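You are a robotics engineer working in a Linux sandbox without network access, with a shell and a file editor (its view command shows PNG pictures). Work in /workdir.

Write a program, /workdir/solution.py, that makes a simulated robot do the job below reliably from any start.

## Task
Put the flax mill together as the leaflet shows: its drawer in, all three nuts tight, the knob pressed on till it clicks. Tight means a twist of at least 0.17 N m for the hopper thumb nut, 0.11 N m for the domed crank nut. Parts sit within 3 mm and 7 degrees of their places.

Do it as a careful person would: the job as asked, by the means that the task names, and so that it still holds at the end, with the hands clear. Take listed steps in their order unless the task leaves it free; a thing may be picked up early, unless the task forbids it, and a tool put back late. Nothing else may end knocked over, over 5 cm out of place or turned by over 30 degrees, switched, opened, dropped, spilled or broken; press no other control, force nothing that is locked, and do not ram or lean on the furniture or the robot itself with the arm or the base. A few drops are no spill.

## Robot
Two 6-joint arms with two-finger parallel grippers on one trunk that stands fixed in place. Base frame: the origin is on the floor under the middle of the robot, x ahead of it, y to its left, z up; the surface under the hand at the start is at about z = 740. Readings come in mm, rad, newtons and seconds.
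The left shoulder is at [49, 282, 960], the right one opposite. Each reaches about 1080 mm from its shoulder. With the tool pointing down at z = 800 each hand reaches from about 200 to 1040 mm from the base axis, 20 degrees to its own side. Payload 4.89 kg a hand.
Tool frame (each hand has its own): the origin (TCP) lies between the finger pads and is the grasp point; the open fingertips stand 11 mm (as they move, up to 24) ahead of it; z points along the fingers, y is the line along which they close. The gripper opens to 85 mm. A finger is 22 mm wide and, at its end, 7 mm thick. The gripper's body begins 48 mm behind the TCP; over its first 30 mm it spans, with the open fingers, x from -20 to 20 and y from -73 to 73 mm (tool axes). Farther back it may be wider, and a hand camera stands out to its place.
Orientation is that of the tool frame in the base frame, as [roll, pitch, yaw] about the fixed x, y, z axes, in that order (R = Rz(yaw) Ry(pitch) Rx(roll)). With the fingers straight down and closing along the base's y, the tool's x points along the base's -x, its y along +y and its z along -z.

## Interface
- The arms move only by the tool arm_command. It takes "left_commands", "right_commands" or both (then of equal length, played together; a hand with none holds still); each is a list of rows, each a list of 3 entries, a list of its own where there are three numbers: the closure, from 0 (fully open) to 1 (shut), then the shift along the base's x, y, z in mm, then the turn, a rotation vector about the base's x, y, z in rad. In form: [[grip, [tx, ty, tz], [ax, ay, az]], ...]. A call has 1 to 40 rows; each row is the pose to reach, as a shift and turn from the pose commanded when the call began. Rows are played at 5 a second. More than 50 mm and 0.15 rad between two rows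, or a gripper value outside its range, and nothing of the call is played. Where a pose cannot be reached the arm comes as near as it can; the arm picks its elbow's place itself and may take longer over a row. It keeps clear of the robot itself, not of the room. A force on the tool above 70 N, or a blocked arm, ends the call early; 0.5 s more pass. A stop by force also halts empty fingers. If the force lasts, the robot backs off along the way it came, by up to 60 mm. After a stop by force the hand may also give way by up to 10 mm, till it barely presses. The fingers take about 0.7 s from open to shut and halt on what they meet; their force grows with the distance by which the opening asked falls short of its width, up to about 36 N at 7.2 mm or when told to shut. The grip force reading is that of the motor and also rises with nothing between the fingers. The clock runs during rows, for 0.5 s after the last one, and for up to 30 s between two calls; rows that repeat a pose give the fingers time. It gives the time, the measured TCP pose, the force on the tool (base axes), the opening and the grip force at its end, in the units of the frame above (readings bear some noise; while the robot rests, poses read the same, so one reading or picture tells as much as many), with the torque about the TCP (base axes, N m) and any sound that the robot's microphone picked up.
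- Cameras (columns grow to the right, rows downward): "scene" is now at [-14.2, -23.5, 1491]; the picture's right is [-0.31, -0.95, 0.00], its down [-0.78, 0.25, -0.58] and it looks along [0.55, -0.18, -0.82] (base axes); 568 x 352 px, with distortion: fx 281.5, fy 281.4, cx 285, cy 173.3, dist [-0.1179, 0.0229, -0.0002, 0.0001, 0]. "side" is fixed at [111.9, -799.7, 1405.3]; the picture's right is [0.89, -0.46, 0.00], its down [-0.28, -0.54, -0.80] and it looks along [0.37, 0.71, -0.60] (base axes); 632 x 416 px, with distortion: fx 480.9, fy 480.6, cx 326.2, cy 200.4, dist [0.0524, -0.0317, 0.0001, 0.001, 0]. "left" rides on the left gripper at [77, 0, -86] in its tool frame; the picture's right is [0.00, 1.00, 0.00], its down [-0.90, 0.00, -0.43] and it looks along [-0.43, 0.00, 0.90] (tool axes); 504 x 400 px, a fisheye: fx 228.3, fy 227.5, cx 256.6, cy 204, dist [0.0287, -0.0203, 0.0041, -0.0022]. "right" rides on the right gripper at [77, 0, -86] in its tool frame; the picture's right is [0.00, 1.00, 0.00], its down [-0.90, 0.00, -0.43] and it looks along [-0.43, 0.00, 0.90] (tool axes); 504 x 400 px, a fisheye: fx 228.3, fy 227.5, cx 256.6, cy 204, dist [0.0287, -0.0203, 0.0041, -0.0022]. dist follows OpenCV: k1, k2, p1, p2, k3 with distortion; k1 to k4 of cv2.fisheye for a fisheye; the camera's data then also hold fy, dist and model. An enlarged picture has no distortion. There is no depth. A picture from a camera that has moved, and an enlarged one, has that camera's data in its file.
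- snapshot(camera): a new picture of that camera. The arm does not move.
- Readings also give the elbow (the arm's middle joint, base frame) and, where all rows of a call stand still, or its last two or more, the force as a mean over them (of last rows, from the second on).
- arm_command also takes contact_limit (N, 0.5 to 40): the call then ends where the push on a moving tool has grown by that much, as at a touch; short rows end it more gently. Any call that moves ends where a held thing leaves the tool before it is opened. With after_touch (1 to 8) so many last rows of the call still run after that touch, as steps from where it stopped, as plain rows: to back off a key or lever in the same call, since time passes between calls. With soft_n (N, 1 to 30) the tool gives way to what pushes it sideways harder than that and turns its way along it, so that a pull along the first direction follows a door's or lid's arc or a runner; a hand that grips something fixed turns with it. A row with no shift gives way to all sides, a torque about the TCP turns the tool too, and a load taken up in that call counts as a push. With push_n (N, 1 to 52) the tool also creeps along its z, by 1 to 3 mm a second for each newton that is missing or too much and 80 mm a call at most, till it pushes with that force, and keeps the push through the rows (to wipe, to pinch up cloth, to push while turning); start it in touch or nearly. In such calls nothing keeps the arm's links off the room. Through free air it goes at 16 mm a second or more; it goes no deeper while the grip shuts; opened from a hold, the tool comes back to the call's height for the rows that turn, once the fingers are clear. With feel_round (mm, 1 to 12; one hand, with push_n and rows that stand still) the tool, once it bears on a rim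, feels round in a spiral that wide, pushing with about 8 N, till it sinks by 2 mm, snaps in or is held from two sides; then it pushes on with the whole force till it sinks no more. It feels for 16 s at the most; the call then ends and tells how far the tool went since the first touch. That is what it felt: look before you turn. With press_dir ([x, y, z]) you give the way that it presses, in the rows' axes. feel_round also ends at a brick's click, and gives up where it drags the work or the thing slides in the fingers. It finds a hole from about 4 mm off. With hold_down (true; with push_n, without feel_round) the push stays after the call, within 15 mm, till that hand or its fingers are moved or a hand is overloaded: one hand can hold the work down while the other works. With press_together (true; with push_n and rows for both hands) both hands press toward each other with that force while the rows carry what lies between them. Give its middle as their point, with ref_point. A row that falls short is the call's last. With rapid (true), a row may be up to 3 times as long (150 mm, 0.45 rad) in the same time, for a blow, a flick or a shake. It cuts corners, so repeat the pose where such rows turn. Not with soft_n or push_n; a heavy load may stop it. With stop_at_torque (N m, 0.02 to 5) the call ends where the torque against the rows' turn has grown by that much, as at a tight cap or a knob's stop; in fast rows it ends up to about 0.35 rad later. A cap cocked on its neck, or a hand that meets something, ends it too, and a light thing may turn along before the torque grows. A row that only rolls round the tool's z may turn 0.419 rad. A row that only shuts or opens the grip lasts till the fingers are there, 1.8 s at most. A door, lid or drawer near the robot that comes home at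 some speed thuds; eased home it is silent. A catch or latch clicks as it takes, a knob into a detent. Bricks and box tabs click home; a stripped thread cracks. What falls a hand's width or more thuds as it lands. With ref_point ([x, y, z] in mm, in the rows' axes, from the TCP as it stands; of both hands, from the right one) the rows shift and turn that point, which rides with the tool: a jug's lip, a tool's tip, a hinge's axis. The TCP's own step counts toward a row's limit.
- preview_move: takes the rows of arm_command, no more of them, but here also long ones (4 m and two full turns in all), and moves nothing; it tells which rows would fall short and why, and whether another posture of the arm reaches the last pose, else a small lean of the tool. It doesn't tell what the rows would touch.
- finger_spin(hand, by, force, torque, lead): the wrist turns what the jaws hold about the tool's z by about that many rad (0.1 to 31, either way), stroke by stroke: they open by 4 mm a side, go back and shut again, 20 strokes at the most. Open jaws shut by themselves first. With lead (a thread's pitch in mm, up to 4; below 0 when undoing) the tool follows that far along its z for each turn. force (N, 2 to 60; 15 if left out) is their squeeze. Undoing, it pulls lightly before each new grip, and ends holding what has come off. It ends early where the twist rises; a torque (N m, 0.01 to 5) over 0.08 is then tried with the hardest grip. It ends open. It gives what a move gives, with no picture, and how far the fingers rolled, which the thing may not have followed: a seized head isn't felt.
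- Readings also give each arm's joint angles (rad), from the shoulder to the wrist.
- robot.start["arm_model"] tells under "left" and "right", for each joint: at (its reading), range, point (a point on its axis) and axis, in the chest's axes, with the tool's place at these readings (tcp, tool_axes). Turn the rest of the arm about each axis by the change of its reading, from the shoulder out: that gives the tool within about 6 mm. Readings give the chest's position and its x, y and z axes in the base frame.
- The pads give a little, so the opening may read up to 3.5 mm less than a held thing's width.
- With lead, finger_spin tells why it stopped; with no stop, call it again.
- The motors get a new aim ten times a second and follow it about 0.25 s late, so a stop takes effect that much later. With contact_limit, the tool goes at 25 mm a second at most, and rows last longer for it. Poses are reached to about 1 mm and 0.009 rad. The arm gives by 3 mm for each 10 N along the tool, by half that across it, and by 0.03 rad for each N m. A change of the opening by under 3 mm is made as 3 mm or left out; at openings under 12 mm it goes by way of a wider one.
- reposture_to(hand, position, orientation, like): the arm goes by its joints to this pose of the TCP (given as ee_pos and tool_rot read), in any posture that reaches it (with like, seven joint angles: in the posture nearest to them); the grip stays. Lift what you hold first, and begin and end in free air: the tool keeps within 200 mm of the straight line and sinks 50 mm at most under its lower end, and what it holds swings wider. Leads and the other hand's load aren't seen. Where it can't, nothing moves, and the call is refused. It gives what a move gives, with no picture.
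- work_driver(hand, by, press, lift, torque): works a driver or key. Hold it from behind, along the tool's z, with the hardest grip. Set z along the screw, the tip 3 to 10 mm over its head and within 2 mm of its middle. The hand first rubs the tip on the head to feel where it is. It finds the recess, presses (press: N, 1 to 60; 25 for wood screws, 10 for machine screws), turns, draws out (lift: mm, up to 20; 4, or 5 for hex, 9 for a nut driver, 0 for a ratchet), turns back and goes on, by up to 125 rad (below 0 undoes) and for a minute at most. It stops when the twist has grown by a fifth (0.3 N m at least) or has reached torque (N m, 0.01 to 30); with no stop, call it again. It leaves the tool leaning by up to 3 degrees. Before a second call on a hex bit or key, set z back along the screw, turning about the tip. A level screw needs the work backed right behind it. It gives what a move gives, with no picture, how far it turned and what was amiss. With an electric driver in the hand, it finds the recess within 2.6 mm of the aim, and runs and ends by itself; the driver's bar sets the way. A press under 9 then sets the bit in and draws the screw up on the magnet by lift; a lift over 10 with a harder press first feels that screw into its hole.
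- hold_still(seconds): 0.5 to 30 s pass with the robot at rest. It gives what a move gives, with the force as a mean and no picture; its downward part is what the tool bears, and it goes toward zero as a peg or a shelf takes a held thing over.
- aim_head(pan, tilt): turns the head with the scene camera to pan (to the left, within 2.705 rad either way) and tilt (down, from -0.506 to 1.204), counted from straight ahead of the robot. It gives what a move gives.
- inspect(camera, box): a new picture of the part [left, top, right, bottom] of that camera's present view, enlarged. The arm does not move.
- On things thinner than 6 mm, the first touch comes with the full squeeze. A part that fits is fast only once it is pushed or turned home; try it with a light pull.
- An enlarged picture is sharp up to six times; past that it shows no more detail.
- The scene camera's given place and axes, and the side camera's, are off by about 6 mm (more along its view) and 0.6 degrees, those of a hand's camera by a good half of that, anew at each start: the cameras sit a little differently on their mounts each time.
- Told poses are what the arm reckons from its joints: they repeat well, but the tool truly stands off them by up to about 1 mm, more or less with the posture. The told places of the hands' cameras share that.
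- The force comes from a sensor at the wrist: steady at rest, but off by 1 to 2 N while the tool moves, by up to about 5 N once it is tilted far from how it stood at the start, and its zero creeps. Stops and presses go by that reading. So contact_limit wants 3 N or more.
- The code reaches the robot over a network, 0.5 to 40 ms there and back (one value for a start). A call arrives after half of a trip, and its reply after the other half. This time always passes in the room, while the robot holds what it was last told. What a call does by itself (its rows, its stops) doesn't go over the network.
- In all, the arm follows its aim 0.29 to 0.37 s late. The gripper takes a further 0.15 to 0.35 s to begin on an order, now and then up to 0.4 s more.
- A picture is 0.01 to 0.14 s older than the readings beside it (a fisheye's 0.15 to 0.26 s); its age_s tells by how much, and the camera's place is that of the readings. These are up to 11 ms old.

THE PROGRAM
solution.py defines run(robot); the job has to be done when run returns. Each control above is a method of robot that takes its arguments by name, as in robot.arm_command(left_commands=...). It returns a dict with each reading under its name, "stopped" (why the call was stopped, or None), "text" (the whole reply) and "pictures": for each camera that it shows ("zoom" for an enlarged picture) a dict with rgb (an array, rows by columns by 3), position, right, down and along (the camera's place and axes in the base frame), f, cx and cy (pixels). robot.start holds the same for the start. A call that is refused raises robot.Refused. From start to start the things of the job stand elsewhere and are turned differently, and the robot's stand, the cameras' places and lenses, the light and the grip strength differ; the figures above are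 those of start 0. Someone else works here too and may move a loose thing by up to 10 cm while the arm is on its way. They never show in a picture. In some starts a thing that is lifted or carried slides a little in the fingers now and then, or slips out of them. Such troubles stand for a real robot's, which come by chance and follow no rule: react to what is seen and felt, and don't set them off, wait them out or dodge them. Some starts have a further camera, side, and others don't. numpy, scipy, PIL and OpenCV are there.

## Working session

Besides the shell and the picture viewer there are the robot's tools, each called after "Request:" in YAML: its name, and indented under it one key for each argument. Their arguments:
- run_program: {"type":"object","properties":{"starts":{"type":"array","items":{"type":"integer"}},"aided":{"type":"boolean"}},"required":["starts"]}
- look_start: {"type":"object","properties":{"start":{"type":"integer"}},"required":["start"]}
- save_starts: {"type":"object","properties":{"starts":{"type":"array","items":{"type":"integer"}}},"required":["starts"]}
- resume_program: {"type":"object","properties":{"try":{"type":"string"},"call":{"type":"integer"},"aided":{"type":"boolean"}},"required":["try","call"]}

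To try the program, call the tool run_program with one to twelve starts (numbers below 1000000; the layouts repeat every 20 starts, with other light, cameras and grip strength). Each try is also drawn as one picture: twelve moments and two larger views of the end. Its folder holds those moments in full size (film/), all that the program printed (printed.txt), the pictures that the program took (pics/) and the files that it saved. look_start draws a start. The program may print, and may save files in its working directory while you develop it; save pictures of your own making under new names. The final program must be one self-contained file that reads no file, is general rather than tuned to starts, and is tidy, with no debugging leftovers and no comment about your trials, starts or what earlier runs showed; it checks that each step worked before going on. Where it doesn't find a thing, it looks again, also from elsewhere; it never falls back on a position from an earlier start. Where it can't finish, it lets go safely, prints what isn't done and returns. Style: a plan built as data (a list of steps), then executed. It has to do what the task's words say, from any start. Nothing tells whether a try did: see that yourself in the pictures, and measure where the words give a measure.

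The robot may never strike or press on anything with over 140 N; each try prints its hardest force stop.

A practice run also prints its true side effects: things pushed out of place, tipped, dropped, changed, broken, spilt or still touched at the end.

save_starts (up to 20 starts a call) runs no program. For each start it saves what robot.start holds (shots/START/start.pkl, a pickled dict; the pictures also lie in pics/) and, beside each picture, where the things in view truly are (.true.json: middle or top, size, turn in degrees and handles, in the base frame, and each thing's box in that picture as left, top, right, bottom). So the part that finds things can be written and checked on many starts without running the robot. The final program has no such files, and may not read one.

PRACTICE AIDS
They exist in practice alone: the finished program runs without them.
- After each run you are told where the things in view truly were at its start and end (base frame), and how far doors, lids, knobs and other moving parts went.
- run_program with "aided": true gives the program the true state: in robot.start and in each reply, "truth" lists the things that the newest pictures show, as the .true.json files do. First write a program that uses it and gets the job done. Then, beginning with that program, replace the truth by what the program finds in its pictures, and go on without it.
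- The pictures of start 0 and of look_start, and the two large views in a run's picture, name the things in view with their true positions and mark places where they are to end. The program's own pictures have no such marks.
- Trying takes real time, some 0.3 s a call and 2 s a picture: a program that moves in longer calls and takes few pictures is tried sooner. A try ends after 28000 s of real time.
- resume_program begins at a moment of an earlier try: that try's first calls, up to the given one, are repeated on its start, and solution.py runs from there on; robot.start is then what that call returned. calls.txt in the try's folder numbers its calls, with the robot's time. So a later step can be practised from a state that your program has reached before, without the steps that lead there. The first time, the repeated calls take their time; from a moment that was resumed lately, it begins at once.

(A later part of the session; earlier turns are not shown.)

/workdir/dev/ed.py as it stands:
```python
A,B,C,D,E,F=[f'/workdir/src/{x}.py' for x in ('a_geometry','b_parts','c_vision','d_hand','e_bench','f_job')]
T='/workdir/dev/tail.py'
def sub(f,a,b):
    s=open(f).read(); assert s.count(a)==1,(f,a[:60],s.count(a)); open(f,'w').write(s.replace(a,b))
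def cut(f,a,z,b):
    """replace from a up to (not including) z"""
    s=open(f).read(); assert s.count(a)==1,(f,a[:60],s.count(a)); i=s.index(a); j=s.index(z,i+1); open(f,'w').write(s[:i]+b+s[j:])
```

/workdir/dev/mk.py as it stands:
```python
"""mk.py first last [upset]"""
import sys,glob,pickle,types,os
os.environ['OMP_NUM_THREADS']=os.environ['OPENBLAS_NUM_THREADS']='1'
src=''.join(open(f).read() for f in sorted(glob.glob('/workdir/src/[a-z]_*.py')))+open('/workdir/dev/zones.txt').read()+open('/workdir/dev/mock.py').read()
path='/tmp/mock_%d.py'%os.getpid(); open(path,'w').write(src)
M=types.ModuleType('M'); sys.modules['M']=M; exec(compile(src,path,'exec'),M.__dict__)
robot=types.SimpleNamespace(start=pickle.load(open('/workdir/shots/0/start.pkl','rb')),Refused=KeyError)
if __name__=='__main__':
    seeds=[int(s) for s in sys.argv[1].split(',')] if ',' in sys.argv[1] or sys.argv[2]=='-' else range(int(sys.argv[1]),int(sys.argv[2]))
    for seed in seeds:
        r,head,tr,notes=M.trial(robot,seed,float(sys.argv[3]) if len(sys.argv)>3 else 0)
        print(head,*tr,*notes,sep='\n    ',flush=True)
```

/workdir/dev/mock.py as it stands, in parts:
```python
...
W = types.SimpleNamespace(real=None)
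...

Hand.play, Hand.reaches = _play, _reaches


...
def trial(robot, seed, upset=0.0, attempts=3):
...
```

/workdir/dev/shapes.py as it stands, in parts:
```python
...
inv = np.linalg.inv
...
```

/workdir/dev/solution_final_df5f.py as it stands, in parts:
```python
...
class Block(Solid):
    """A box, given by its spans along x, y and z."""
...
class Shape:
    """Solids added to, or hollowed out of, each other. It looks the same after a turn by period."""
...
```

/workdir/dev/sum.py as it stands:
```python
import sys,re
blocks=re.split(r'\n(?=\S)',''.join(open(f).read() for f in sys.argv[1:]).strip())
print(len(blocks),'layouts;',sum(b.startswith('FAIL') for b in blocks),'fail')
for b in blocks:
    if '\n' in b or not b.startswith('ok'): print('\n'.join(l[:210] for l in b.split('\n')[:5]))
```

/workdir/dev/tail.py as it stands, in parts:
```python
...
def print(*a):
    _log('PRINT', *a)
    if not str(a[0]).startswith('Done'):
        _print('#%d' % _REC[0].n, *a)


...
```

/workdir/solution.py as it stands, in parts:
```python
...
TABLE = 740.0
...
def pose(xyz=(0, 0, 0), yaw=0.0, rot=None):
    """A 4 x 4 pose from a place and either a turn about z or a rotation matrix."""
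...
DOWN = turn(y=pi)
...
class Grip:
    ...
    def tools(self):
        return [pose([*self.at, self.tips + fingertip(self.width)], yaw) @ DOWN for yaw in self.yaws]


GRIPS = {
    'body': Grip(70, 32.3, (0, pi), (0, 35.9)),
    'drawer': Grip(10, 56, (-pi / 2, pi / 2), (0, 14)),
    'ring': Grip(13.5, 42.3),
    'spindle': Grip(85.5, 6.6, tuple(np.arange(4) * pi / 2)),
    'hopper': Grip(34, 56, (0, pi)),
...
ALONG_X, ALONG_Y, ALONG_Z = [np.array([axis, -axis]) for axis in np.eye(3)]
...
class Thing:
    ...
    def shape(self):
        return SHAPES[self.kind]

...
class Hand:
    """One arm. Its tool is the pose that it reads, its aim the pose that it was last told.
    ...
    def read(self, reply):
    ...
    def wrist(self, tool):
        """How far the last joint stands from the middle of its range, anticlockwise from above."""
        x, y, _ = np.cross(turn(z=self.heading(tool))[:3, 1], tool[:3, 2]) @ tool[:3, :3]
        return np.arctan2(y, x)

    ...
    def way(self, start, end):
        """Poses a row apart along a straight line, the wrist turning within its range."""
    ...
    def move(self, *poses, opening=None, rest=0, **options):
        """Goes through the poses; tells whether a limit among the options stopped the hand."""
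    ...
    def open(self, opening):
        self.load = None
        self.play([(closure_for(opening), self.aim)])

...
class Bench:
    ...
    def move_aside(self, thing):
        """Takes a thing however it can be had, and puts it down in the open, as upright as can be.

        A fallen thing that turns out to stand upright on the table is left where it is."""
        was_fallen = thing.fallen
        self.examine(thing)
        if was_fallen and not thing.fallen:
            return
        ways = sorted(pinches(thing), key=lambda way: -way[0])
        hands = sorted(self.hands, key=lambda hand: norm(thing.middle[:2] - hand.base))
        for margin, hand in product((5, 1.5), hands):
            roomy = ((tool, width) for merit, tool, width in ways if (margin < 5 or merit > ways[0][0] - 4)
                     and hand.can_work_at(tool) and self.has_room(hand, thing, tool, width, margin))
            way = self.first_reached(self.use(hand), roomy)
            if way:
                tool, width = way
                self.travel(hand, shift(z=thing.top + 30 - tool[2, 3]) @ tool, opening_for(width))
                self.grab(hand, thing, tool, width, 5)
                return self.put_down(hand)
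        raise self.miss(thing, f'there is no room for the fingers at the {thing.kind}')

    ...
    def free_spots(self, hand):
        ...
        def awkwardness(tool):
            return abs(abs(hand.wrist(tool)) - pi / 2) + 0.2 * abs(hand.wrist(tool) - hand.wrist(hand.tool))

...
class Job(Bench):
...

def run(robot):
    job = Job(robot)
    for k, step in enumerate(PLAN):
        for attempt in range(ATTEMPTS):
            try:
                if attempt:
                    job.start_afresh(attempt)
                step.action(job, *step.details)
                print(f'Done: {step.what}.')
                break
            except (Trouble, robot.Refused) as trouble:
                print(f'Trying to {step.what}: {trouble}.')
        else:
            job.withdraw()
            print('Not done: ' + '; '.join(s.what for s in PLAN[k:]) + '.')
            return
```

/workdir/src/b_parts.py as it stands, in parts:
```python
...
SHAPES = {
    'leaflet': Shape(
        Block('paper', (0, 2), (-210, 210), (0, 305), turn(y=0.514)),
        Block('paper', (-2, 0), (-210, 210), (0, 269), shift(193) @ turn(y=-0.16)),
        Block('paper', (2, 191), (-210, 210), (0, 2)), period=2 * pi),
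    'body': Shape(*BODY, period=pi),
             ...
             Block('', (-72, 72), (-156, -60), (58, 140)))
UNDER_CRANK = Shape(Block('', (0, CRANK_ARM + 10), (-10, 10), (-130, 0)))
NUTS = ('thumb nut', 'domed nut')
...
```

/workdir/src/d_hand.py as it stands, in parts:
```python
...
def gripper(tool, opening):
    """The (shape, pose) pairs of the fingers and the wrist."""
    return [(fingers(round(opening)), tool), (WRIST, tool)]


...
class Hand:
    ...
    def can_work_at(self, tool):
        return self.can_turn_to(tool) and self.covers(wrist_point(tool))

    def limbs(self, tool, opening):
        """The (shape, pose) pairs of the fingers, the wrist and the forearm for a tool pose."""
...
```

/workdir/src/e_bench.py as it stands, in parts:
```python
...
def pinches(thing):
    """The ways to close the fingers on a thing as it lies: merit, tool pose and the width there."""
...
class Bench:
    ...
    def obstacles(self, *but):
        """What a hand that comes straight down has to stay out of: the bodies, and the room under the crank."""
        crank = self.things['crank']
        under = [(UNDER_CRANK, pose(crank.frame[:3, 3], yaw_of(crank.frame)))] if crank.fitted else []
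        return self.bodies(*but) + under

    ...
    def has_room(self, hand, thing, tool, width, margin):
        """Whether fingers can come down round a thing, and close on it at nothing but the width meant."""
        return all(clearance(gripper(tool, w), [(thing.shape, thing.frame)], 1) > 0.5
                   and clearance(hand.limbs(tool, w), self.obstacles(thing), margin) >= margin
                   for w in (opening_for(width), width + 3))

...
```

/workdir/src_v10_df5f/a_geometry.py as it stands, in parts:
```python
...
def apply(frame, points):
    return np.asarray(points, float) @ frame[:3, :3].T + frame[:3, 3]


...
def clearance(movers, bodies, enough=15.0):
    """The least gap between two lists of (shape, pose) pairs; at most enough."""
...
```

View /workdir/dev/m_lay.png

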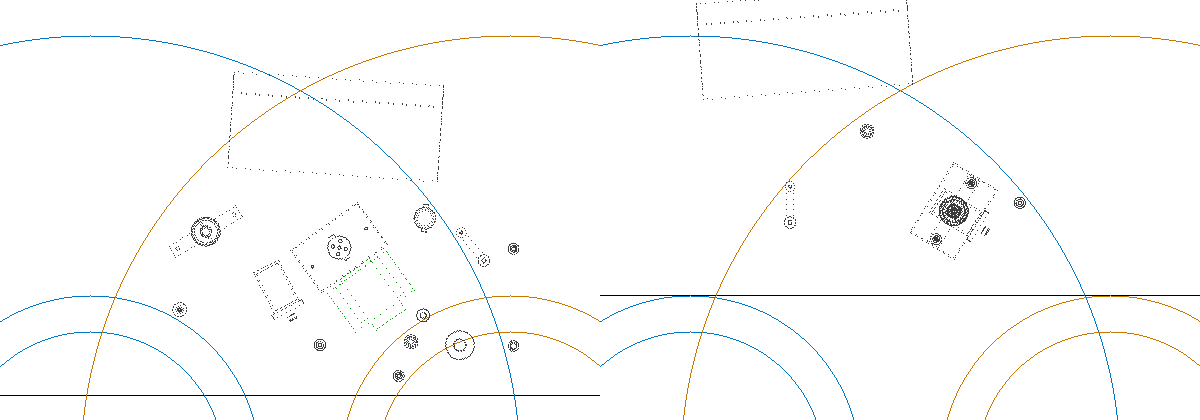

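```bash
cd /workdir && sed -n '/^# Where a part can be held/,/^}/p' src/b_parts.py; sed -n "/    'drawer': Shape/,/    'ring'/p" src/b_parts.py; sed -n '/^def fingertip/,/^WRIST/p' src/b_parts.py | head -30
```

```text
# Where a part can be held however it lies: a point, the width there and the lines to close along.
ALONG_X, ALONG_Y, ALONG_Z = [np.array([axis, -axis]) for axis in np.eye(3)]
AROUND = np.array([turn(z=k * pi / 8)[:3, 1] for k in range(16)])
PINCHES = {
    'drawer': [((0, 40, 20), 56, ALONG_X), ((0, 16, 18), 56, ALONG_X),
               ((24, 45, 18), 36, ALONG_Z), ((-24, 45, 18), 36, ALONG_Z)],
    'ring': [((0, 0, 12), 43.8, AROUND), ((0, 0, 18), 43.8, AROUND), ((0, 0, 11), 22, ALONG_Z)],
    'spindle': [((0, 0, 38), 10, AROUND), ((0, 0, 76), 10, AROUND)],
    'hopper': [((0, 0, 30), 58, AROUND)],
    'thumb nut': [((0, 0, 7.5), 22.4, AROUND), ((0, 0, 7), 14, ALONG_Z)],
    'bush': [((0, 0, 15), 22, AROUND), ((0, 0, 10.5), 21, ALONG_Z)],
    'cover': [((0, 0, 4.5), 58, AROUND)],
    'collar': [((0, 0, 5.5), 26.2, AROUND), ((0, 0, 5.5), 11, ALONG_Z)],
    'crank': [((36, 0, 4.5), 13, ALONG_Y), ((CRANK_ARM, 0, 21), 6.9, ALONG_X)],
    'domed nut': [((0, 0, 8), 23.6, AROUND), ((0, 0, 9), 18, ALONG_Z)],
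    'knob': [((0, 0, 21.5), 27.6, AROUND), ((0, 0, 16.3), 32.6, ALONG_Z)],
}
    'drawer': Shape(
        Block('wood', (-28, 28), (0, 92), (0.3, 36)),
        Block('wood', (-23.9, 23.9), (4.4, 87), (4, 36), hollow=True),
        Block('brown', (-33.7, 33.7), (-9, 0), (0.3, 42.5), trust=0.2),
        Lathe('brass', [(4.5, 8, 0), (4.5, 18, 0), (8.8, 18.01), (8.8, 25.6), (6, 28, 0)],
              shift(z=21) @ turn(x=pi / 2)), period=2 * pi),
    'hopper': Shape(
        Lathe('green', [(29, 0.3, 0), (29, 51, 0), (28, 52, 0)]),
        Block('green', (-78, 78), (-12.8, 12.8), (0.3, 5.1)),
        Lathe('green', [(22.8, -1, 0), (22.8, 0.32), (22.8, 10, 0), (26.5, 16, 0), (26.5, 52), (26.5, 53, 0)],
              hollow=True),
        Block('green', (-2, 2), (-27, 27), (44, 50.8)),
        Lathe('green', [(11.5, 40, 0), (11.5, 51.3), (10.8, 52, 0)]),
        Lathe('green', [(7.4, 39, 0), (7.4, 51.2), (8.2, 52), (8.2, 53, 0)], hollow=True),
        *[Lathe('green', [(3.75, -1, 0), (3.75, 5.1)], shift(x), True) for x in STUDS], period=pi),
    'cover': Shape(Lathe('wood', [(27.8, 0), (29, 1.2), (29, 7.8), (27.8, 9)]), bore('wood', 11.6, 1.25, 9)),
    'crank': Shape(
        Lathe('green', [(11.5, 0.3, 0), (11.5, 8.5, 0)]),
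        Lathe('green', [(9.7, 0.3, 0), (9.7, 8.5, 0)], shift(CRANK_ARM)),
        Block('green', (0, CRANK_ARM), (-7.3, 0), (0.3, 8.5), turn(z=0.02)),
        Block('green', (0, CRANK_ARM), (0, 7.3), (0.3, 8.5), turn(z=-0.02)),
        Block('green', (-3.83, 3.83), (-3.83, 3.83), (0, 8.5), hollow=True),
        Lathe('steel', [(3.45, 7.5, 0), (3.45, 24, 0), (2.4, 25)], shift(CRANK_ARM)), period=2 * pi),
    'ring': Shape(*RING_WALL, *RING_LUGS, period=pi),
def fingertip(opening):
    """How far the fingertips stand ahead of the TCP."""
    return np.sqrt(57.15 ** 2 - (opening / 2 - 5.5) ** 2) - 32.75


@lru_cache(None)
def fingers(opening):
    """The fingers in the tool frame, at an opening in whole mm."""
    y, z = opening / 2, fingertip(opening)
    spans = [((-11, 11), (y, y + 7.5), (z - 14, z)),
             ((-12, 12), (y, y + 15), (z - 38, z - 14)),
             ((-19, 19), (y + 2, y + 33), (z - 62, z - 36)),
             ((-20, 20), (20, max(67, y + 33)), (-85, z - 62))]
    return Shape(*[Block('', *span, side) for span in spans for side in (turn(), turn(z=pi))])


WRIST = Shape(Block('', (-20, 20), (-45, 45), (-100, -48)),
```

```bash
cd /workdir && cat > dev/ed8.py <<'E'
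from ed import *
sub(B,"               ((24, 45, 18), 36, ALONG_Z), ((-24, 45, 18), 36, ALONG_Z)],\n",
      "               ((24, 45, 18), 36, ALONG_Z), ((-24, 45, 18), 36, ALONG_Z),\n               ((26, 32, 20), 4, ALONG_X), ((-26, 32, 20), 4, ALONG_X)],\n")
sub(E,"key=lambda way: -way[0])","key=lambda way: -round(way[0], 2))")
sub(E,"            return abs(abs(hand.wrist(tool)) - pi / 2) + 0.2 *",
      "            again = tool @ hand.hold @ GRIPS[thing.kind].tools()[0] if upright and thing.shape.period else tool\n            return abs(abs(hand.wrist(again)) - pi / 2) + 0.2 *")
s=open('/workdir/dev/mock.py').read()
s=s.replace("Hand.play, Hand.reaches = _play, _reaches\n","_REAL = Hand.play, Hand.reaches\nHand.play, Hand.reaches = _play, _reaches\n")
open('/workdir/dev/mock.py','w').write(s)
open('/workdir/dev/mock_run.py','w').write('''

def run(robot):
    Hand.play, Hand.reaches = _REAL
    job = Job(robot)
    for h in job.hands:
        h.move(pose([450, 400 * h.sign, TABLE + 420]) @ DOWN, rest=2)
    W.real, W.real_aim = robot, {h.side: h.aim for h in job.hands}
    Hand.play, Hand.reaches = _play, _reaches
    base = BASE + 20 * (int(abs(sum(robot.start['left_ee_pos']) + sum(robot.start['right_ee_pos'])) * 10) % 400)
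    t0, n, clean = time.time(), 0, 0
    with open('mock.txt', 'w') as f:
        while time.time() - t0 < SECONDS and n < 20:
            seed = base + n + 10000 * (n % 2)
            r, head, tr, notes = trial(robot, seed, 0.15 * (n % 4 > 1))
            f.write('\\n    '.join([head, *tr, *notes]) + '\\n')
            f.flush()
            n += 1
    print(n, 'layouts')
''')
open('/workdir/dev/build_mock.py','w').write('''import sys,glob
src=''.join(open(f).read() for f in sorted(glob.glob('/workdir/src/[a-z]_*.py'))+['/workdir/dev/'+x for x in ('zones.txt','mock.py','mock_run.py')])
src+='BASE, SECONDS = %s, %s\\n'%tuple(sys.argv[1:3])
compile(src,'s','exec'); open('/workdir/solution.py','w').write(src)
''')
E
cd dev && python3 ed8.py && cd .. && (python3 dev/mk.py 10035 - > /tmp/a.txt & python3 dev/mk.py 10054 - > /tmp/b.txt; wait; cat /tmp/a.txt /tmp/b.txt | cut -c1-200); python3 dev/build_mock.py 1000 600
```

```text
FAIL 10035 x0 200 body [495. -79.] -54 cpu 12 domed nut,drawer,drawer,drawer
    1 there is no room for the fingers at the drawer [start_drawer>pick>move_aside] 
ok 10054 x0 400 body [ 568. -108.] -32 cpu 11 crank
```

```bash
cd /workdir && cat > dev/md.py <<'E'
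import sys; sys.path.insert(0,'/workdir/dev')
from mk import M,robot
import numpy as np
M.trial(robot,10035,0,attempts=1); j=M.W.job; d=j.drawer; d.frame=M.W.F['drawer']; d.fallen=False; h=j.hands[0]
ways=[w for w in sorted(M.pinches(d),key=lambda w:-round(w[0],2)) if w[2]<10]
print(len(ways))
for m,t,w in ways[:6]:
    print(round(m,2),M.apply(M.inv(d.frame),t[:3,3]),h.can_work_at(t),[(round(M.clearance(M.gripper(t,o),[(d.shape,d.frame)],3),2),round(M.clearance(h.limbs(t,o),j.obstacles(d),6),1)) for o in (26,w+3)])
E
timeout 200 python3 dev/md.py; sed -n '/    def gap/,/^$/p' src/a_geometry.py
```

```text
620
0.27 [26. 32. 38.] True [(np.float64(-17.41), np.float64(-6.3)), (np.float64(-13.0), np.float64(-6.3))]
0.27 [26. 32. 38.] True [(np.float64(-17.41), np.float64(-6.3)), (np.float64(-13.0), np.float64(-6.3))]
0.27 [-26.  32.  38.] True [(np.float64(-17.41), np.float64(6.0)), (np.float64(-13.0), np.float64(6.0))]
0.27 [-26.  32.  38.] True [(np.float64(-17.41), np.float64(6.0)), (np.float64(-13.0), np.float64(6.0))]
-0.02 [26. 27. 38.] True [(np.float64(-17.6), np.float64(-8.4)), (np.float64(-13.0), np.float64(-8.9))]
-0.02 [26. 37. 38.] True [(np.float64(-17.6), np.float64(-13.4)), (np.float64(-13.0), np.float64(-13.4))]
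    def gap(self, points):
        x, y, z = np.moveaxis(apply(self.back, points), -1, 0)
        ends = np.maximum(self.z[0] - z, z - self.z[-1])
        return np.maximum(np.hypot(x, y) - np.interp(z, self.z, self.r), ends)

    def gap(self, points):
        p = apply(self.back, points)
        out = np.maximum(self.low - p, p - self.high)
        return np.maximum(np.maximum(out[..., 0], out[..., 1]), out[..., 2])

    def gap(self, points, enough):
        """How near the points come to the shape, its hollows filled; at most enough."""
        points = points[self.near(points, enough)]
        return min(s.gap(points).min(initial=enough) for s in self.solids if not s.hollow)
```

```bash
cd /workdir && sed -n '/^class Shape/,/def edges/p' src/a_geometry.py | head -50
```

```text
class Shape:
    """Solids added to, or hollowed out of, each other. It looks the same after a turn by period."""

    def __init__(self, *solids, period=0.0):
        self.solids, self.period = solids, period
        edges = [s.edges() for s in solids]
        rows = np.vstack([carried(s.frame, e[0]) for s, e in zip(solids, edges)])
        sharp = np.concatenate([e[1] for e in edges])
        owner = np.repeat(np.arange(len(solids)), [len(e[1]) for e in edges])
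        u = unit(np.cross(rows[:, 1], [0.31, 0.47, 0.83]))
        a = np.arange(16)[:, None, None] * pi / 8
        filled = self.contains(rows[:, 0] + 0.15 * (np.cos(a) * u + np.sin(a) * np.cross(rows[:, 1], u))).sum(0)
        real = (filled > 0) & (filled < 16) & (~sharp | (abs(filled - 8) > 1))
        self.rows, self.sharp, self.owner = rows[real], sharp[real], owner[real]
        self.trust = np.array([s.trust for s in solids])
        self.points = self.rows[:, 0]
        self.low, self.high = self.points.min(0), self.points.max(0)
        self.middle = (self.low + self.high) / 2
        self.radius = norm((self.points - self.middle)[:, :2], axis=1).max()

    def contains(self, points):
        inside = {s.group: False for s in self.solids}
        for s in self.solids:
            within = s.gap(points) <= 0
            inside[s.group] = inside[s.group] & ~within if s.hollow else inside[s.group] | within
        return np.any(list(inside.values()), axis=0)

    def near(self, points, margin):
        """Which points lie within a margin of the box round the shape."""
        return np.all((points > self.low - margin) & (points < self.high + margin), axis=-1)

    def gap(self, points, enough):
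        """How near the points come to the shape, its hollows filled; at most enough."""
        points = points[self.near(points, enough)]
        return min(s.gap(points).min(initial=enough) for s in self.solids if not s.hollow)

    def edges(self, eye):
```

```bash
cd /workdir && cat > dev/ed9.py <<'E'
from ed import *
sub(B,"UNDER_CRANK = Shape(","""# The drawer as fingers meet it: its inside is free.
TRAY = Shape(*[Block('', x, (0, 92), (0, 36)) for x in ((-28, -24), (24, 28))], Block('', (-28, 28), (87, 92), (0, 36)),
             Block('', (-28, 28), (0, 92), (0, 4)), *SHAPES['drawer'].solids[2:])
UNDER_CRANK = Shape(""")
sub(E,"        return all(clearance(gripper(tool, w), [(thing.shape, thing.frame)], 1) > 0.5\n",
      "        shape = TRAY if thing.kind == 'drawer' and thing.upright else thing.shape\n        return all(clearance(gripper(tool, w), [(shape, thing.frame)], 1) > 0.5\n")
E
cd dev && python3 ed9.py && cd .. && python3 dev/mk.py 10035 - | cut -c1-200; python3 dev/build_mock.py 1000 600
```

```text
ok 10035 x0 200 body [495. -79.] -54 cpu 13 domed nut,drawer,bush,cover
```

Request:
run_program:
  starts: [0,1,2,3,4,5,6,7,8,9,10,11]
  aided: true

```text
start 0: the program ran to its end; ended at 115 s after 1281 calls; force stops 0; side effects: none; picture: runs/055_start0/film.png
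truly, at the start (base frame, mm): mill body middle [581.0, -113.0, 789.0], turned 111.0 degrees; burr ring middle [439.0, -100.0, 751.0], turned 149.0 degrees; burr spindle middle [714.0, 131.0, 792.0], turned 139.0 degrees; mill hopper middle [624.0, 77.0, 766.0], turned -89.0 degrees; flanged bush middle [409.0, -244.0, 751.0], turned -62.0 degrees; hopper cover middle [448.0, -457.0, 744.0], turned -62.0 degrees; spacer collar middle [401.0, 0.0, 745.0], turned 43.0 degrees; mill crank middle [639.0, -258.0, 752.0], turned -149.0 degrees; meal drawer middle [482.0, 165.0, 761.0], turned -62.0 degrees; hopper thumb nut middle [518.0, 19.0, 747.0], turned -58.0 degrees; hopper thumb nut middle [551.0, -262.0, 747.0], turned -152.0 degrees; domed crank nut middle [489.0, -350.0, 749.0], turned -130.0 degrees; crank knob middle [676.0, -381.0, 756.0], turned 52.0 degrees
truly, at the end (base frame, mm): mill body middle [581.0, -113.0, 789.0], turned 111.0 degrees; burr ring middle [439.0, -100.0, 751.0], turned 149.0 degrees; burr spindle middle [714.0, 131.0, 792.0], turned 139.0 degrees; mill hopper middle [624.0, 77.0, 766.0], turned -89.0 degrees; flanged bush middle [409.0, -244.0, 751.0], turned -62.0 degrees; hopper cover middle [448.0, -457.0, 744.0], turned -62.0 degrees; spacer collar middle [401.0, 0.0, 745.0], turned 43.0 degrees; mill crank middle [639.0, -258.0, 752.0], turned -149.0 degrees; meal drawer middle [482.0, 165.0, 761.0], turned -62.0 degrees; hopper thumb nut middle [518.0, 19.0, 747.0], turned -58.0 degrees; hopper thumb nut middle [551.0, -262.0, 747.0], turned -152.0 degrees; domed crank nut middle [489.0, -350.0, 749.0], turned -130.0 degrees; crank knob middle [676.0, -381.0, 756.0], turned 52.0 degrees
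8 layouts

start 1: the program ran to its end; ended at 126 s after 1181 calls; force stops 0; side effects: none; picture: runs/055_start1/film.png
truly, at the start (base frame, mm): mill body middle [515.0, 80.0, 789.0], turned -29.0 degrees; burr ring middle [670.0, 185.0, 751.0], turned -139.0 degrees; burr spindle middle [336.0, 88.0, 792.0], turned -121.0 degrees; mill hopper middle [617.0, 332.0, 766.0], turned -65.0 degrees; flanged bush middle [668.0, -143.0, 751.0], turned -117.0 degrees; hopper cover middle [380.0, -94.0, 744.0], turned 114.0 degrees; spacer collar middle [526.0, -264.0, 745.0], turned -103.0 degrees; mill crank middle [549.0, -68.0, 752.0], turned 175.0 degrees; meal drawer middle [439.0, 302.0, 761.0], turned 94.0 degrees; hopper thumb nut middle [674.0, -29.0, 747.0], turned -19.0 degrees; hopper thumb nut middle [664.0, -97.0, 747.0], turned 57.0 degrees; domed crank nut middle [463.0, -85.0, 749.0], turned -130.0 degrees; crank knob middle [480.0, -143.0, 756.0], turned 58.0 degrees; leaflet middle [842.0, 40.0, 873.0], turned -88.0 degrees
truly, at the end (base frame, mm): mill body middle [515.0, 80.0, 789.0], turned -29.0 degrees; burr ring middle [670.0, 185.0, 751.0], turned -139.0 degrees; burr spindle middle [336.0, 88.0, 792.0], turned -121.0 degrees; mill hopper middle [617.0, 332.0, 766.0], turned -65.0 degrees; flanged bush middle [668.0, -143.0, 751.0], turned -117.0 degrees; hopper cover middle [380.0, -94.0, 744.0], turned 114.0 degrees; spacer collar middle [526.0, -264.0, 745.0], turned -103.0 degrees; mill crank middle [549.0, -68.0, 752.0], turned 175.0 degrees; meal drawer middle [439.0, 302.0, 761.0], turned 94.0 degrees; hopper thumb nut middle [674.0, -29.0, 747.0], turned -19.0 degrees; hopper thumb nut middle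 [664.0, -97.0, 747.0], turned 57.0 degrees; domed crank nut middle [463.0, -85.0, 749.0], turned -130.0 degrees; crank knob middle [480.0, -143.0, 756.0], turned 58.0 degrees
7 layouts

start 2: the program ran to its end; ended at 120 s after 1194 calls; force stops 0; side effects: none; picture: runs/055_start2/film.png
truly, at the start (base frame, mm): mill body middle [542.0, -43.0, 789.0], turned -101.0 degrees; burr ring middle [342.0, 68.0, 751.0], turned 4.0 degrees; burr spindle middle [323.0, 243.0, 792.0], turned -47.0 degrees; mill hopper middle [558.0, 248.0, 766.0], turned 116.0 degrees; flanged bush middle [370.0, -117.0, 751.0], turned 85.0 degrees; hopper cover middle [592.0, -298.0, 744.0], turned -55.0 degrees; spacer collar middle [416.0, 120.0, 745.0], turned 174.0 degrees; mill crank middle [333.0, -293.0, 752.0], turned 96.0 degrees; meal drawer middle [403.0, 237.0, 761.0], turned 179.0 degrees; hopper thumb nut middle [391.0, -234.0, 747.0], turned 118.0 degrees; hopper thumb nut middle [382.0, -393.0, 747.0], turned 95.0 degrees; domed crank nut middle [361.0, -38.0, 749.0], turned -177.0 degrees; crank knob middle [407.0, -2.0, 756.0], turned -78.0 degrees; leaflet middle [767.0, -179.0, 873.0], turned -93.0 degrees
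truly, at the end (base frame, mm): mill body middle [542.0, -43.0, 789.0], turned -101.0 degrees; burr ring middle [342.0, 68.0, 751.0], turned 4.0 degrees; burr spindle middle [323.0, 243.0, 792.0], turned -47.0 degrees; mill hopper middle [558.0, 248.0, 766.0], turned 116.0 degrees; flanged bush middle [370.0, -117.0, 751.0], turned 85.0 degrees; hopper cover middle [592.0, -298.0, 744.0], turned -55.0 degrees; spacer collar middle [416.0, 120.0, 745.0], turned 174.0 degrees; mill crank middle [333.0, -293.0, 752.0], turned 96.0 degrees; meal drawer middle [403.0, 237.0, 761.0], turned 179.0 degrees; hopper thumb nut middle [391.0, -234.0, 747.0], turned 118.0 degrees; hopper thumb nut middle [382.0, -393.0, 747.0], turned 95.0 degrees; domed crank nut middle [361.0, -38.0, 749.0], turned -177.0 degrees; crank knob middle [407.0, -2.0, 756.0], turned -78.0 degrees
7 layouts

start 3: the program ran to its end; ended at 147 s after 1297 calls; force stops 0; side effects: none; picture: runs/055_start3/film.png
truly, at the start (base frame, mm): mill body middle [584.0, -66.0, 789.0], turned -98.0 degrees; burr ring middle [377.0, -25.0, 751.0], turned -154.0 degrees; burr spindle middle [679.0, -52.0, 792.0], turned 14.0 degrees; mill hopper middle [616.0, 140.0, 766.0], turned -110.0 degrees; flanged bush middle [504.0, -216.0, 751.0], turned 20.0 degrees; hopper cover middle [388.0, -147.0, 744.0], turned -82.0 degrees; spacer collar middle [513.0, -338.0, 745.0], turned 176.0 degrees; mill crank middle [381.0, -348.0, 752.0], turned 85.0 degrees; meal drawer middle [460.0, 212.0, 761.0], turned -176.0 degrees; hopper thumb nut middle [679.0, -178.0, 747.0], turned 75.0 degrees; hopper thumb nut middle [623.0, -258.0, 747.0], turned 70.0 degrees; domed crank nut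 middle [545.0, -233.0, 749.0], turned 1.0 degrees; crank knob middle [596.0, -311.0, 756.0], turned 165.0 degrees; leaflet middle [850.0, -72.0, 873.0], turned -87.0 degrees
truly, at the end (base frame, mm): mill body middle [584.0, -66.0, 789.0], turned -98.0 degrees; burr ring middle [377.0, -25.0, 751.0], turned -154.0 degrees; burr spindle middle [679.0, -52.0, 792.0], turned 14.0 degrees; mill hopper middle [616.0, 140.0, 766.0], turned -110.0 degrees; flanged bush middle [504.0, -216.0, 751.0], turned 20.0 degrees; hopper cover middle [388.0, -147.0, 744.0], turned -82.0 degrees; spacer collar middle [513.0, -338.0, 745.0], turned 176.0 degrees; mill crank middle [381.0, -348.0, 752.0], turned 85.0 degrees; meal drawer middle [460.0, 212.0, 761.0], turned -176.0 degrees; hopper thumb nut middle [679.0, -178.0, 747.0], turned 75.0 degrees; hopper thumb nut middle [623.0, -258.0, 747.0], turned 70.0 degrees; domed crank nut middle [545.0, -233.0, 749.0], turned 1.0 degrees; crank knob middle [596.0, -311.0, 756.0], turned 165.0 degrees
8 layouts

start 4: the program ran to its end; ended at 119 s after 1280 calls; force stops 0; side effects: none; picture: runs/055_start4/film.png
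truly, at the start (base frame, mm): mill body middle [499.0, -182.0, 789.0], turned -173.0 degrees; burr ring middle [271.0, 37.0, 751.0], turned 92.0 degrees; burr spindle middle [331.0, 264.0, 792.0], turned 44.0 degrees; mill hopper middle [461.0, 294.0, 766.0], turned -130.0 degrees; flanged bush middle [330.0, -165.0, 751.0], turned 112.0 degrees; hopper cover middle [252.0, -78.0, 744.0], turned 170.0 degrees; spacer collar middle [279.0, 105.0, 745.0], turned -167.0 degrees; mill crank middle [320.0, -52.0, 752.0], turned -78.0 degrees; meal drawer middle [537.0, 56.0, 761.0], turned 109.0 degrees; hopper thumb nut middle [335.0, -300.0, 747.0], turned 101.0 degrees; hopper thumb nut middle [568.0, -297.0, 747.0], turned -41.0 degrees; domed crank nut middle [519.0, -28.0, 749.0], turned -71.0 degrees; crank knob middle [420.0, 34.0, 756.0], turned 9.0 degrees; leaflet middle [738.0, -28.0, 873.0], turned -95.0 degrees
truly, at the end (base frame, mm): mill body middle [499.0, -182.0, 789.0], turned -173.0 degrees; burr ring middle [271.0, 37.0, 751.0], turned 92.0 degrees; burr spindle middle [331.0, 264.0, 792.0], turned 44.0 degrees; mill hopper middle [461.0, 294.0, 766.0], turned -130.0 degrees; flanged bush middle [330.0, -165.0, 751.0], turned 112.0 degrees; hopper cover middle [252.0, -78.0, 744.0], turned 170.0 degrees; spacer collar middle [279.0, 105.0, 745.0], turned -167.0 degrees; mill crank middle [320.0, -52.0, 752.0], turned -78.0 degrees; meal drawer middle [537.0, 56.0, 761.0], turned 109.0 degrees; hopper thumb nut middle [335.0, -300.0, 747.0], turned 101.0 degrees; hopper thumb nut middle [568.0, -297.0, 747.0], turned -41.0 degrees; domed crank nut middle [519.0, -28.0, 749.0], turned -71.0 degrees; crank knob middle [420.0, 34.0, 756.0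], turned 9.0 degrees
8 layouts

start 5: the program ran to its end; ended at 141 s after 1343 calls; force stops 0; side effects: none; picture: runs/055_start5/film.png
truly, at the start (base frame, mm): mill body middle [323.0, -27.0, 789.0], turned 155.0 degrees; burr ring middle [247.0, 317.0, 751.0], turned -12.0 degrees; burr spindle middle [406.0, 326.0, 792.0], turned 88.0 degrees; mill hopper middle [501.0, 284.0, 766.0], turned 87.0 degrees; flanged bush middle [242.0, -311.0, 751.0], turned 17.0 degrees; hopper cover middle [390.0, -228.0, 744.0], turned -29.0 degrees; spacer collar middle [453.0, 80.0, 745.0], turned 9.0 degrees; mill crank middle [473.0, -32.0, 752.0], turned 61.0 degrees; meal drawer middle [282.0, 169.0, 761.0], turned -171.0 degrees; hopper thumb nut middle [289.0, -271.0, 747.0], turned 104.0 degrees; hopper thumb nut middle [550.0, -196.0, 747.0], turned -49.0 degrees; domed crank nut middle [550.0, -72.0, 749.0], turned -52.0 degrees; crank knob middle [455.0, -139.0, 756.0], turned 135.0 degrees; leaflet middle [723.0, 121.0, 873.0], turned -99.0 degrees
truly, at the end (base frame, mm): mill body middle [323.0, -27.0, 789.0], turned 155.0 degrees; burr ring middle [247.0, 317.0, 751.0], turned -12.0 degrees; burr spindle middle [406.0, 326.0, 792.0], turned 88.0 degrees; mill hopper middle [501.0, 284.0, 766.0], turned 87.0 degrees; flanged bush middle [242.0, -311.0, 751.0], turned 17.0 degrees; hopper cover middle [390.0, -228.0, 744.0], turned -29.0 degrees; spacer collar middle [453.0, 80.0, 745.0], turned 9.0 degrees; mill crank middle [473.0, -32.0, 752.0], turned 61.0 degrees; meal drawer middle [282.0, 169.0, 761.0], turned -171.0 degrees; hopper thumb nut middle [289.0, -271.0, 747.0], turned 104.0 degrees; hopper thumb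 nut middle [550.0, -196.0, 747.0], turned -49.0 degrees; domed crank nut middle [550.0, -72.0, 749.0], turned -52.0 degrees; crank knob middle [455.0, -139.0, 756.0], turned 135.0 degrees
8 layouts

start 6: the program ran to its end; ended at 120 s after 1165 calls; force stops 0; side effects: none; picture: runs/055_start6/film.png
truly, at the start (base frame, mm): mill body middle [539.0, -86.0, 789.0], turned 11.0 degrees; burr ring middle [313.0, -123.0, 751.0], turned 76.0 degrees; burr spindle middle [397.0, -164.0, 792.0], turned -65.0 degrees; mill hopper middle [633.0, 191.0, 766.0], turned -97.0 degrees; flanged bush middle [403.0, -86.0, 751.0], turned 132.0 degrees; hopper cover middle [544.0, -340.0, 744.0], turned 157.0 degrees; spacer collar middle [407.0, -224.0, 745.0], turned -70.0 degrees; mill crank middle [689.0, -294.0, 752.0], turned -64.0 degrees; meal drawer middle [380.0, 320.0, 761.0], turned 105.0 degrees; hopper thumb nut middle [282.0, -194.0, 747.0], turned -24.0 degrees; hopper thumb nut middle [488.0, -438.0, 747.0], turned -144.0 degrees; domed crank nut middle [431.0, -305.0, 749.0], turned -124.0 degrees; crank knob middle [343.0, -56.0, 756.0], turned -155.0 degrees; leaflet middle [812.0, 5.0, 873.0], turned -88.0 degrees
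truly, at the end (base frame, mm): mill body middle [539.0, -86.0, 789.0], turned 11.0 degrees; burr ring middle [313.0, -123.0, 751.0], turned 76.0 degrees; burr spindle middle [397.0, -164.0, 792.0], turned -65.0 degrees; mill hopper middle [633.0, 191.0, 766.0], turned -97.0 degrees; flanged bush middle [403.0, -86.0, 751.0], turned 132.0 degrees; hopper cover middle [544.0, -340.0, 744.0], turned 157.0 degrees; spacer collar middle [407.0, -224.0, 745.0], turned -70.0 degrees; mill crank middle [689.0, -294.0, 752.0], turned -64.0 degrees; meal drawer middle [380.0, 320.0, 761.0], turned 105.0 degrees; hopper thumb nut middle [282.0, -194.0, 747.0], turned -24.0 degrees; hopper thumb nut middle [488.0, -438.0, 747.0], turned -144.0 degrees; domed crank nut middle [431.0, -305.0, 749.0], turned -124.0 degrees; crank knob middle [343.0, -56.0, 756.0], turned -155.0 degrees
7 layouts

start 7: the program ran to its end; ended at 123 s after 1310 calls; force stops 0; side effects: none; picture: runs/055_start7/film.png
truly, at the start (base frame, mm): mill body middle [514.0, -50.0, 789.0], turned 95.0 degrees; burr ring middle [260.0, 188.0, 751.0], turned 162.0 degrees; burr spindle middle [369.0, 39.0, 792.0], turned -159.0 degrees; mill hopper middle [425.0, 181.0, 766.0], turned -99.0 degrees; flanged bush middle [363.0, -255.0, 751.0], turned -13.0 degrees; hopper cover middle [451.0, -302.0, 744.0], turned 7.0 degrees; spacer collar middle [254.0, -192.0, 745.0], turned 88.0 degrees; mill crank middle [548.0, 210.0, 752.0], turned -48.0 degrees; meal drawer middle [273.0, 366.0, 761.0], turned -175.0 degrees; hopper thumb nut middle [371.0, -151.0, 747.0], turned -29.0 degrees; hopper thumb nut middle [520.0, 137.0, 747.0], turned -15.0 degrees; domed crank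 nut middle [477.0, -176.0, 749.0], turned 35.0 degrees; crank knob middle [344.0, -17.0, 756.0], turned -156.0 degrees; leaflet middle [743.0, 64.0, 873.0], turned -91.0 degrees
truly, at the end (base frame, mm): mill body middle [514.0, -50.0, 789.0], turned 95.0 degrees; burr ring middle [260.0, 188.0, 751.0], turned 162.0 degrees; burr spindle middle [369.0, 39.0, 792.0], turned -159.0 degrees; mill hopper middle [425.0, 181.0, 766.0], turned -99.0 degrees; flanged bush middle [363.0, -255.0, 751.0], turned -13.0 degrees; hopper cover middle [451.0, -302.0, 744.0], turned 7.0 degrees; spacer collar middle [254.0, -192.0, 745.0], turned 88.0 degrees; mill crank middle [548.0, 210.0, 752.0], turned -48.0 degrees; meal drawer middle [273.0, 366.0, 761.0], turned -175.0 degrees; hopper thumb nut middle [371.0, -151.0, 747.0], turned -29.0 degrees; hopper thumb nut middle [520.0, 137.0, 747.0], turned -15.0 degrees; domed crank nut middle [477.0, -176.0, 749.0], turned 35.0 degrees; crank knob middle [344.0, -17.0, 756.0], turned -156.0 degrees
8 layouts

start 8: the program ran to its end; ended at 143 s after 1304 calls; force stops 0; side effects: none; picture: runs/055_start8/film.png
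truly, at the start (base frame, mm): mill body middle [461.0, -45.0, 789.0], turned -88.0 degrees; burr ring middle [497.0, 94.0, 751.0], turned 173.0 degrees; burr spindle middle [437.0, -182.0, 792.0], turned 161.0 degrees; mill hopper middle [497.0, 253.0, 766.0], turned 93.0 degrees; flanged bush middle [505.0, -246.0, 751.0], turned -16.0 degrees; hopper cover middle [269.0, -111.0, 744.0], turned -143.0 degrees; spacer collar middle [577.0, -327.0, 745.0], turned 50.0 degrees; mill crank middle [261.0, -312.0, 752.0], turned -75.0 degrees; meal drawer middle [356.0, 173.0, 761.0], turned 14.0 degrees; hopper thumb nut middle [374.0, -104.0, 747.0], turned -52.0 degrees; hopper thumb nut middle [345.0, -51.0, 747.0], turned 34.0 degrees; domed crank nut middle [412.0, -278.0, 749.0], turned -1.0 degrees; crank knob middle [573.0, -122.0, 756.0], turned 153.0 degrees; leaflet middle [753.0, -45.0, 873.0], turned -92.0 degrees
truly, at the end (base frame, mm): mill body middle [461.0, -45.0, 789.0], turned -88.0 degrees; burr ring middle [497.0, 94.0, 751.0], turned 173.0 degrees; burr spindle middle [437.0, -182.0, 792.0], turned 161.0 degrees; mill hopper middle [497.0, 253.0, 766.0], turned 93.0 degrees; flanged bush middle [505.0, -246.0, 751.0], turned -16.0 degrees; hopper cover middle [269.0, -111.0, 744.0], turned -143.0 degrees; spacer collar middle [577.0, -327.0, 745.0], turned 50.0 degrees; mill crank middle [261.0, -312.0, 752.0], turned -75.0 degrees; meal drawer middle [356.0, 173.0, 761.0], turned 14.0 degrees; hopper thumb nut middle [374.0, -104.0, 747.0], turned -52.0 degrees; hopper thumb nut middle [345.0, -51.0, 747.0], turned 34.0 degrees; domed crank nut middle [412.0, -278.0, 749.0], turned -1.0 degrees; crank knob middle [573.0, -122.0, 756.0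], turned 153.0 degrees
8 layouts

start 9: the program ran to its end; ended at 103 s after 1210 calls; force stops 0; side effects: none; picture: runs/055_start9/film.png
truly, at the start (base frame, mm): mill body middle [707.0, -12.0, 789.0], turned -88.0 degrees; burr ring middle [762.0, 185.0, 751.0], turned -82.0 degrees; burr spindle middle [576.0, -246.0, 792.0], turned -12.0 degrees; mill hopper middle [773.0, 323.0, 766.0], turned -159.0 degrees; flanged bush middle [581.0, -138.0, 751.0], turned 132.0 degrees; hopper cover middle [590.0, 57.0, 744.0], turned 29.0 degrees; spacer collar middle [790.0, -206.0, 745.0], turned 95.0 degrees; mill crank middle [512.0, -329.0, 752.0], turned 147.0 degrees; meal drawer middle [581.0, 224.0, 761.0], turned -43.0 degrees; hopper thumb nut middle [627.0, -346.0, 747.0], turned -7.0 degrees; hopper thumb nut middle [501.0, 114.0, 747.0], turned 74.0 degrees; domed crank nut middle [589.0, -296.0, 749.0], turned -56.0 degrees; crank knob middle [803.0, 25.0, 756.0], turned 169.0 degrees
truly, at the end (base frame, mm): mill body middle [707.0, -12.0, 789.0], turned -88.0 degrees; burr ring middle [762.0, 185.0, 751.0], turned -82.0 degrees; burr spindle middle [576.0, -246.0, 792.0], turned -12.0 degrees; mill hopper middle [773.0, 323.0, 766.0], turned -159.0 degrees; flanged bush middle [581.0, -138.0, 751.0], turned 132.0 degrees; hopper cover middle [590.0, 57.0, 744.0], turned 29.0 degrees; spacer collar middle [790.0, -206.0, 745.0], turned 95.0 degrees; mill crank middle [512.0, -329.0, 752.0], turned 147.0 degrees; meal drawer middle [581.0, 224.0, 761.0], turned -43.0 degrees; hopper thumb nut middle [627.0, -346.0, 747.0], turned -7.0 degrees; hopper thumb nut middle [501.0, 114.0, 747.0], turned 74.0 degrees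; domed crank nut middle [589.0, -296.0, 749.0], turned -56.0 degrees; crank knob middle [803.0, 25.0, 756.0], turned 169.0 degrees
7 layouts

start 10: the program ran to its end; ended at 135 s after 1206 calls; force stops 0; side effects: none; picture: runs/055_start10/film.png
truly, at the start (base frame, mm): mill body middle [550.0, -42.0, 789.0], turned 39.0 degrees; burr ring middle [378.0, -29.0, 751.0], turned 179.0 degrees; burr spindle middle [389.0, 116.0, 792.0], turned 170.0 degrees; mill hopper middle [577.0, 218.0, 766.0], turned -77.0 degrees; flanged bush middle [664.0, -208.0, 751.0], turned 61.0 degrees; hopper cover middle [350.0, -114.0, 744.0], turned 0.0 degrees; spacer collar middle [453.0, -236.0, 745.0], turned 159.0 degrees; mill crank middle [328.0, 37.0, 752.0], turned -165.0 degrees; meal drawer middle [447.0, 293.0, 761.0], turned 105.0 degrees; hopper thumb nut middle [551.0, 89.0, 747.0], turned -162.0 degrees; hopper thumb nut middle [614.0, -171.0, 747.0], turned 169.0 degrees; domed crank nut middle [542.0, -232.0, 749.0], turned 1.0 degrees; crank knob middle [290.0, -44.0, 756.0], turned 37.0 degrees; leaflet middle [807.0, -120.0, 873.0], turned -93.0 degrees
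truly, at the end (base frame, mm): mill body middle [550.0, -42.0, 789.0], turned 39.0 degrees; burr ring middle [378.0, -29.0, 751.0], turned 179.0 degrees; burr spindle middle [389.0, 116.0, 792.0], turned 170.0 degrees; mill hopper middle [577.0, 218.0, 766.0], turned -77.0 degrees; flanged bush middle [664.0, -208.0, 751.0], turned 61.0 degrees; hopper cover middle [350.0, -114.0, 744.0], turned 0.0 degrees; spacer collar middle [453.0, -236.0, 745.0], turned 159.0 degrees; mill crank middle [328.0, 37.0, 752.0], turned -165.0 degrees; meal drawer middle [447.0, 293.0, 761.0], turned 105.0 degrees; hopper thumb nut middle [551.0, 89.0, 747.0], turned -162.0 degrees; hopper thumb nut middle [614.0, -171.0, 747.0], turned 169.0 degrees; domed crank nut middle [542.0, -232.0, 749.0], turned 1.0 degrees; crank knob middle [290.0, -44.0, 756.0], turned 37.0 degrees
7 layouts

start 11: the program ran to its end; ended at 114 s after 1202 calls; force stops 0; side effects: none; picture: runs/055_start11/film.png
truly, at the start (base frame, mm): mill body middle [589.0, 89.0, 789.0], turned 76.0 degrees; burr ring middle [506.0, -81.0, 751.0], turned -93.0 degrees; burr spindle middle [695.0, 12.0, 792.0], turned 123.0 degrees; mill hopper middle [703.0, 349.0, 766.0], turned -137.0 degrees; flanged bush middle [705.0, -84.0, 751.0], turned 92.0 degrees; hopper cover middle [481.0, -188.0, 744.0], turned -154.0 degrees; spacer collar middle [646.0, 214.0, 745.0], turned 19.0 degrees; mill crank middle [741.0, -307.0, 752.0], turned -68.0 degrees; meal drawer middle [464.0, 267.0, 761.0], turned 15.0 degrees; hopper thumb nut middle [442.0, -85.0, 747.0], turned -153.0 degrees; hopper thumb nut middle [447.0, 74.0, 747.0], turned 22.0 degrees; domed crank nut middle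 [584.0, -231.0, 749.0], turned 174.0 degrees; crank knob middle [415.0, -318.0, 756.0], turned 116.0 degrees; leaflet middle [912.0, 68.0, 873.0], turned -85.0 degrees
truly, at the end (base frame, mm): mill body middle [589.0, 89.0, 789.0], turned 76.0 degrees; burr ring middle [506.0, -81.0, 751.0], turned -93.0 degrees; burr spindle middle [695.0, 12.0, 792.0], turned 123.0 degrees; mill hopper middle [703.0, 349.0, 766.0], turned -137.0 degrees; flanged bush middle [705.0, -84.0, 751.0], turned 92.0 degrees; hopper cover middle [481.0, -188.0, 744.0], turned -154.0 degrees; spacer collar middle [646.0, 214.0, 745.0], turned 19.0 degrees; mill crank middle [741.0, -307.0, 752.0], turned -68.0 degrees; meal drawer middle [464.0, 267.0, 761.0], turned 15.0 degrees; hopper thumb nut middle [442.0, -85.0, 747.0], turned -153.0 degrees; hopper thumb nut middle [447.0, 74.0, 747.0], turned 22.0 degrees; domed crank nut middle [584.0, -231.0, 749.0], turned 174.0 degrees; crank knob middle [415.0, -318.0, 756.0], turned 116.0 degrees
7 layouts
```

```bash
cd /workdir && cp dev/solution_final_df5f.py solution.py && python3 dev/sum.py runs/055_*/mock.txt | cut -c1-330 | head -40
```

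```text
90 layouts; 0 fail
ok 3562 x0 250 body [446.  28.] -100 cpu 19 fell-hopper,hopper,hopper,hopper,moved-domed nut,domed nut
    HIT hopper put_on>move_aside>put_down>come_up
ok 7802 x0 350 body [559.   7.] 41 cpu 19 spindle,knob,domed nut,moved-hopper,fell-crank,crank,crank,fell-domed nut,domed nut
    14 there is no room for the fingers at the domed nut [put_on>move_aside] 
```

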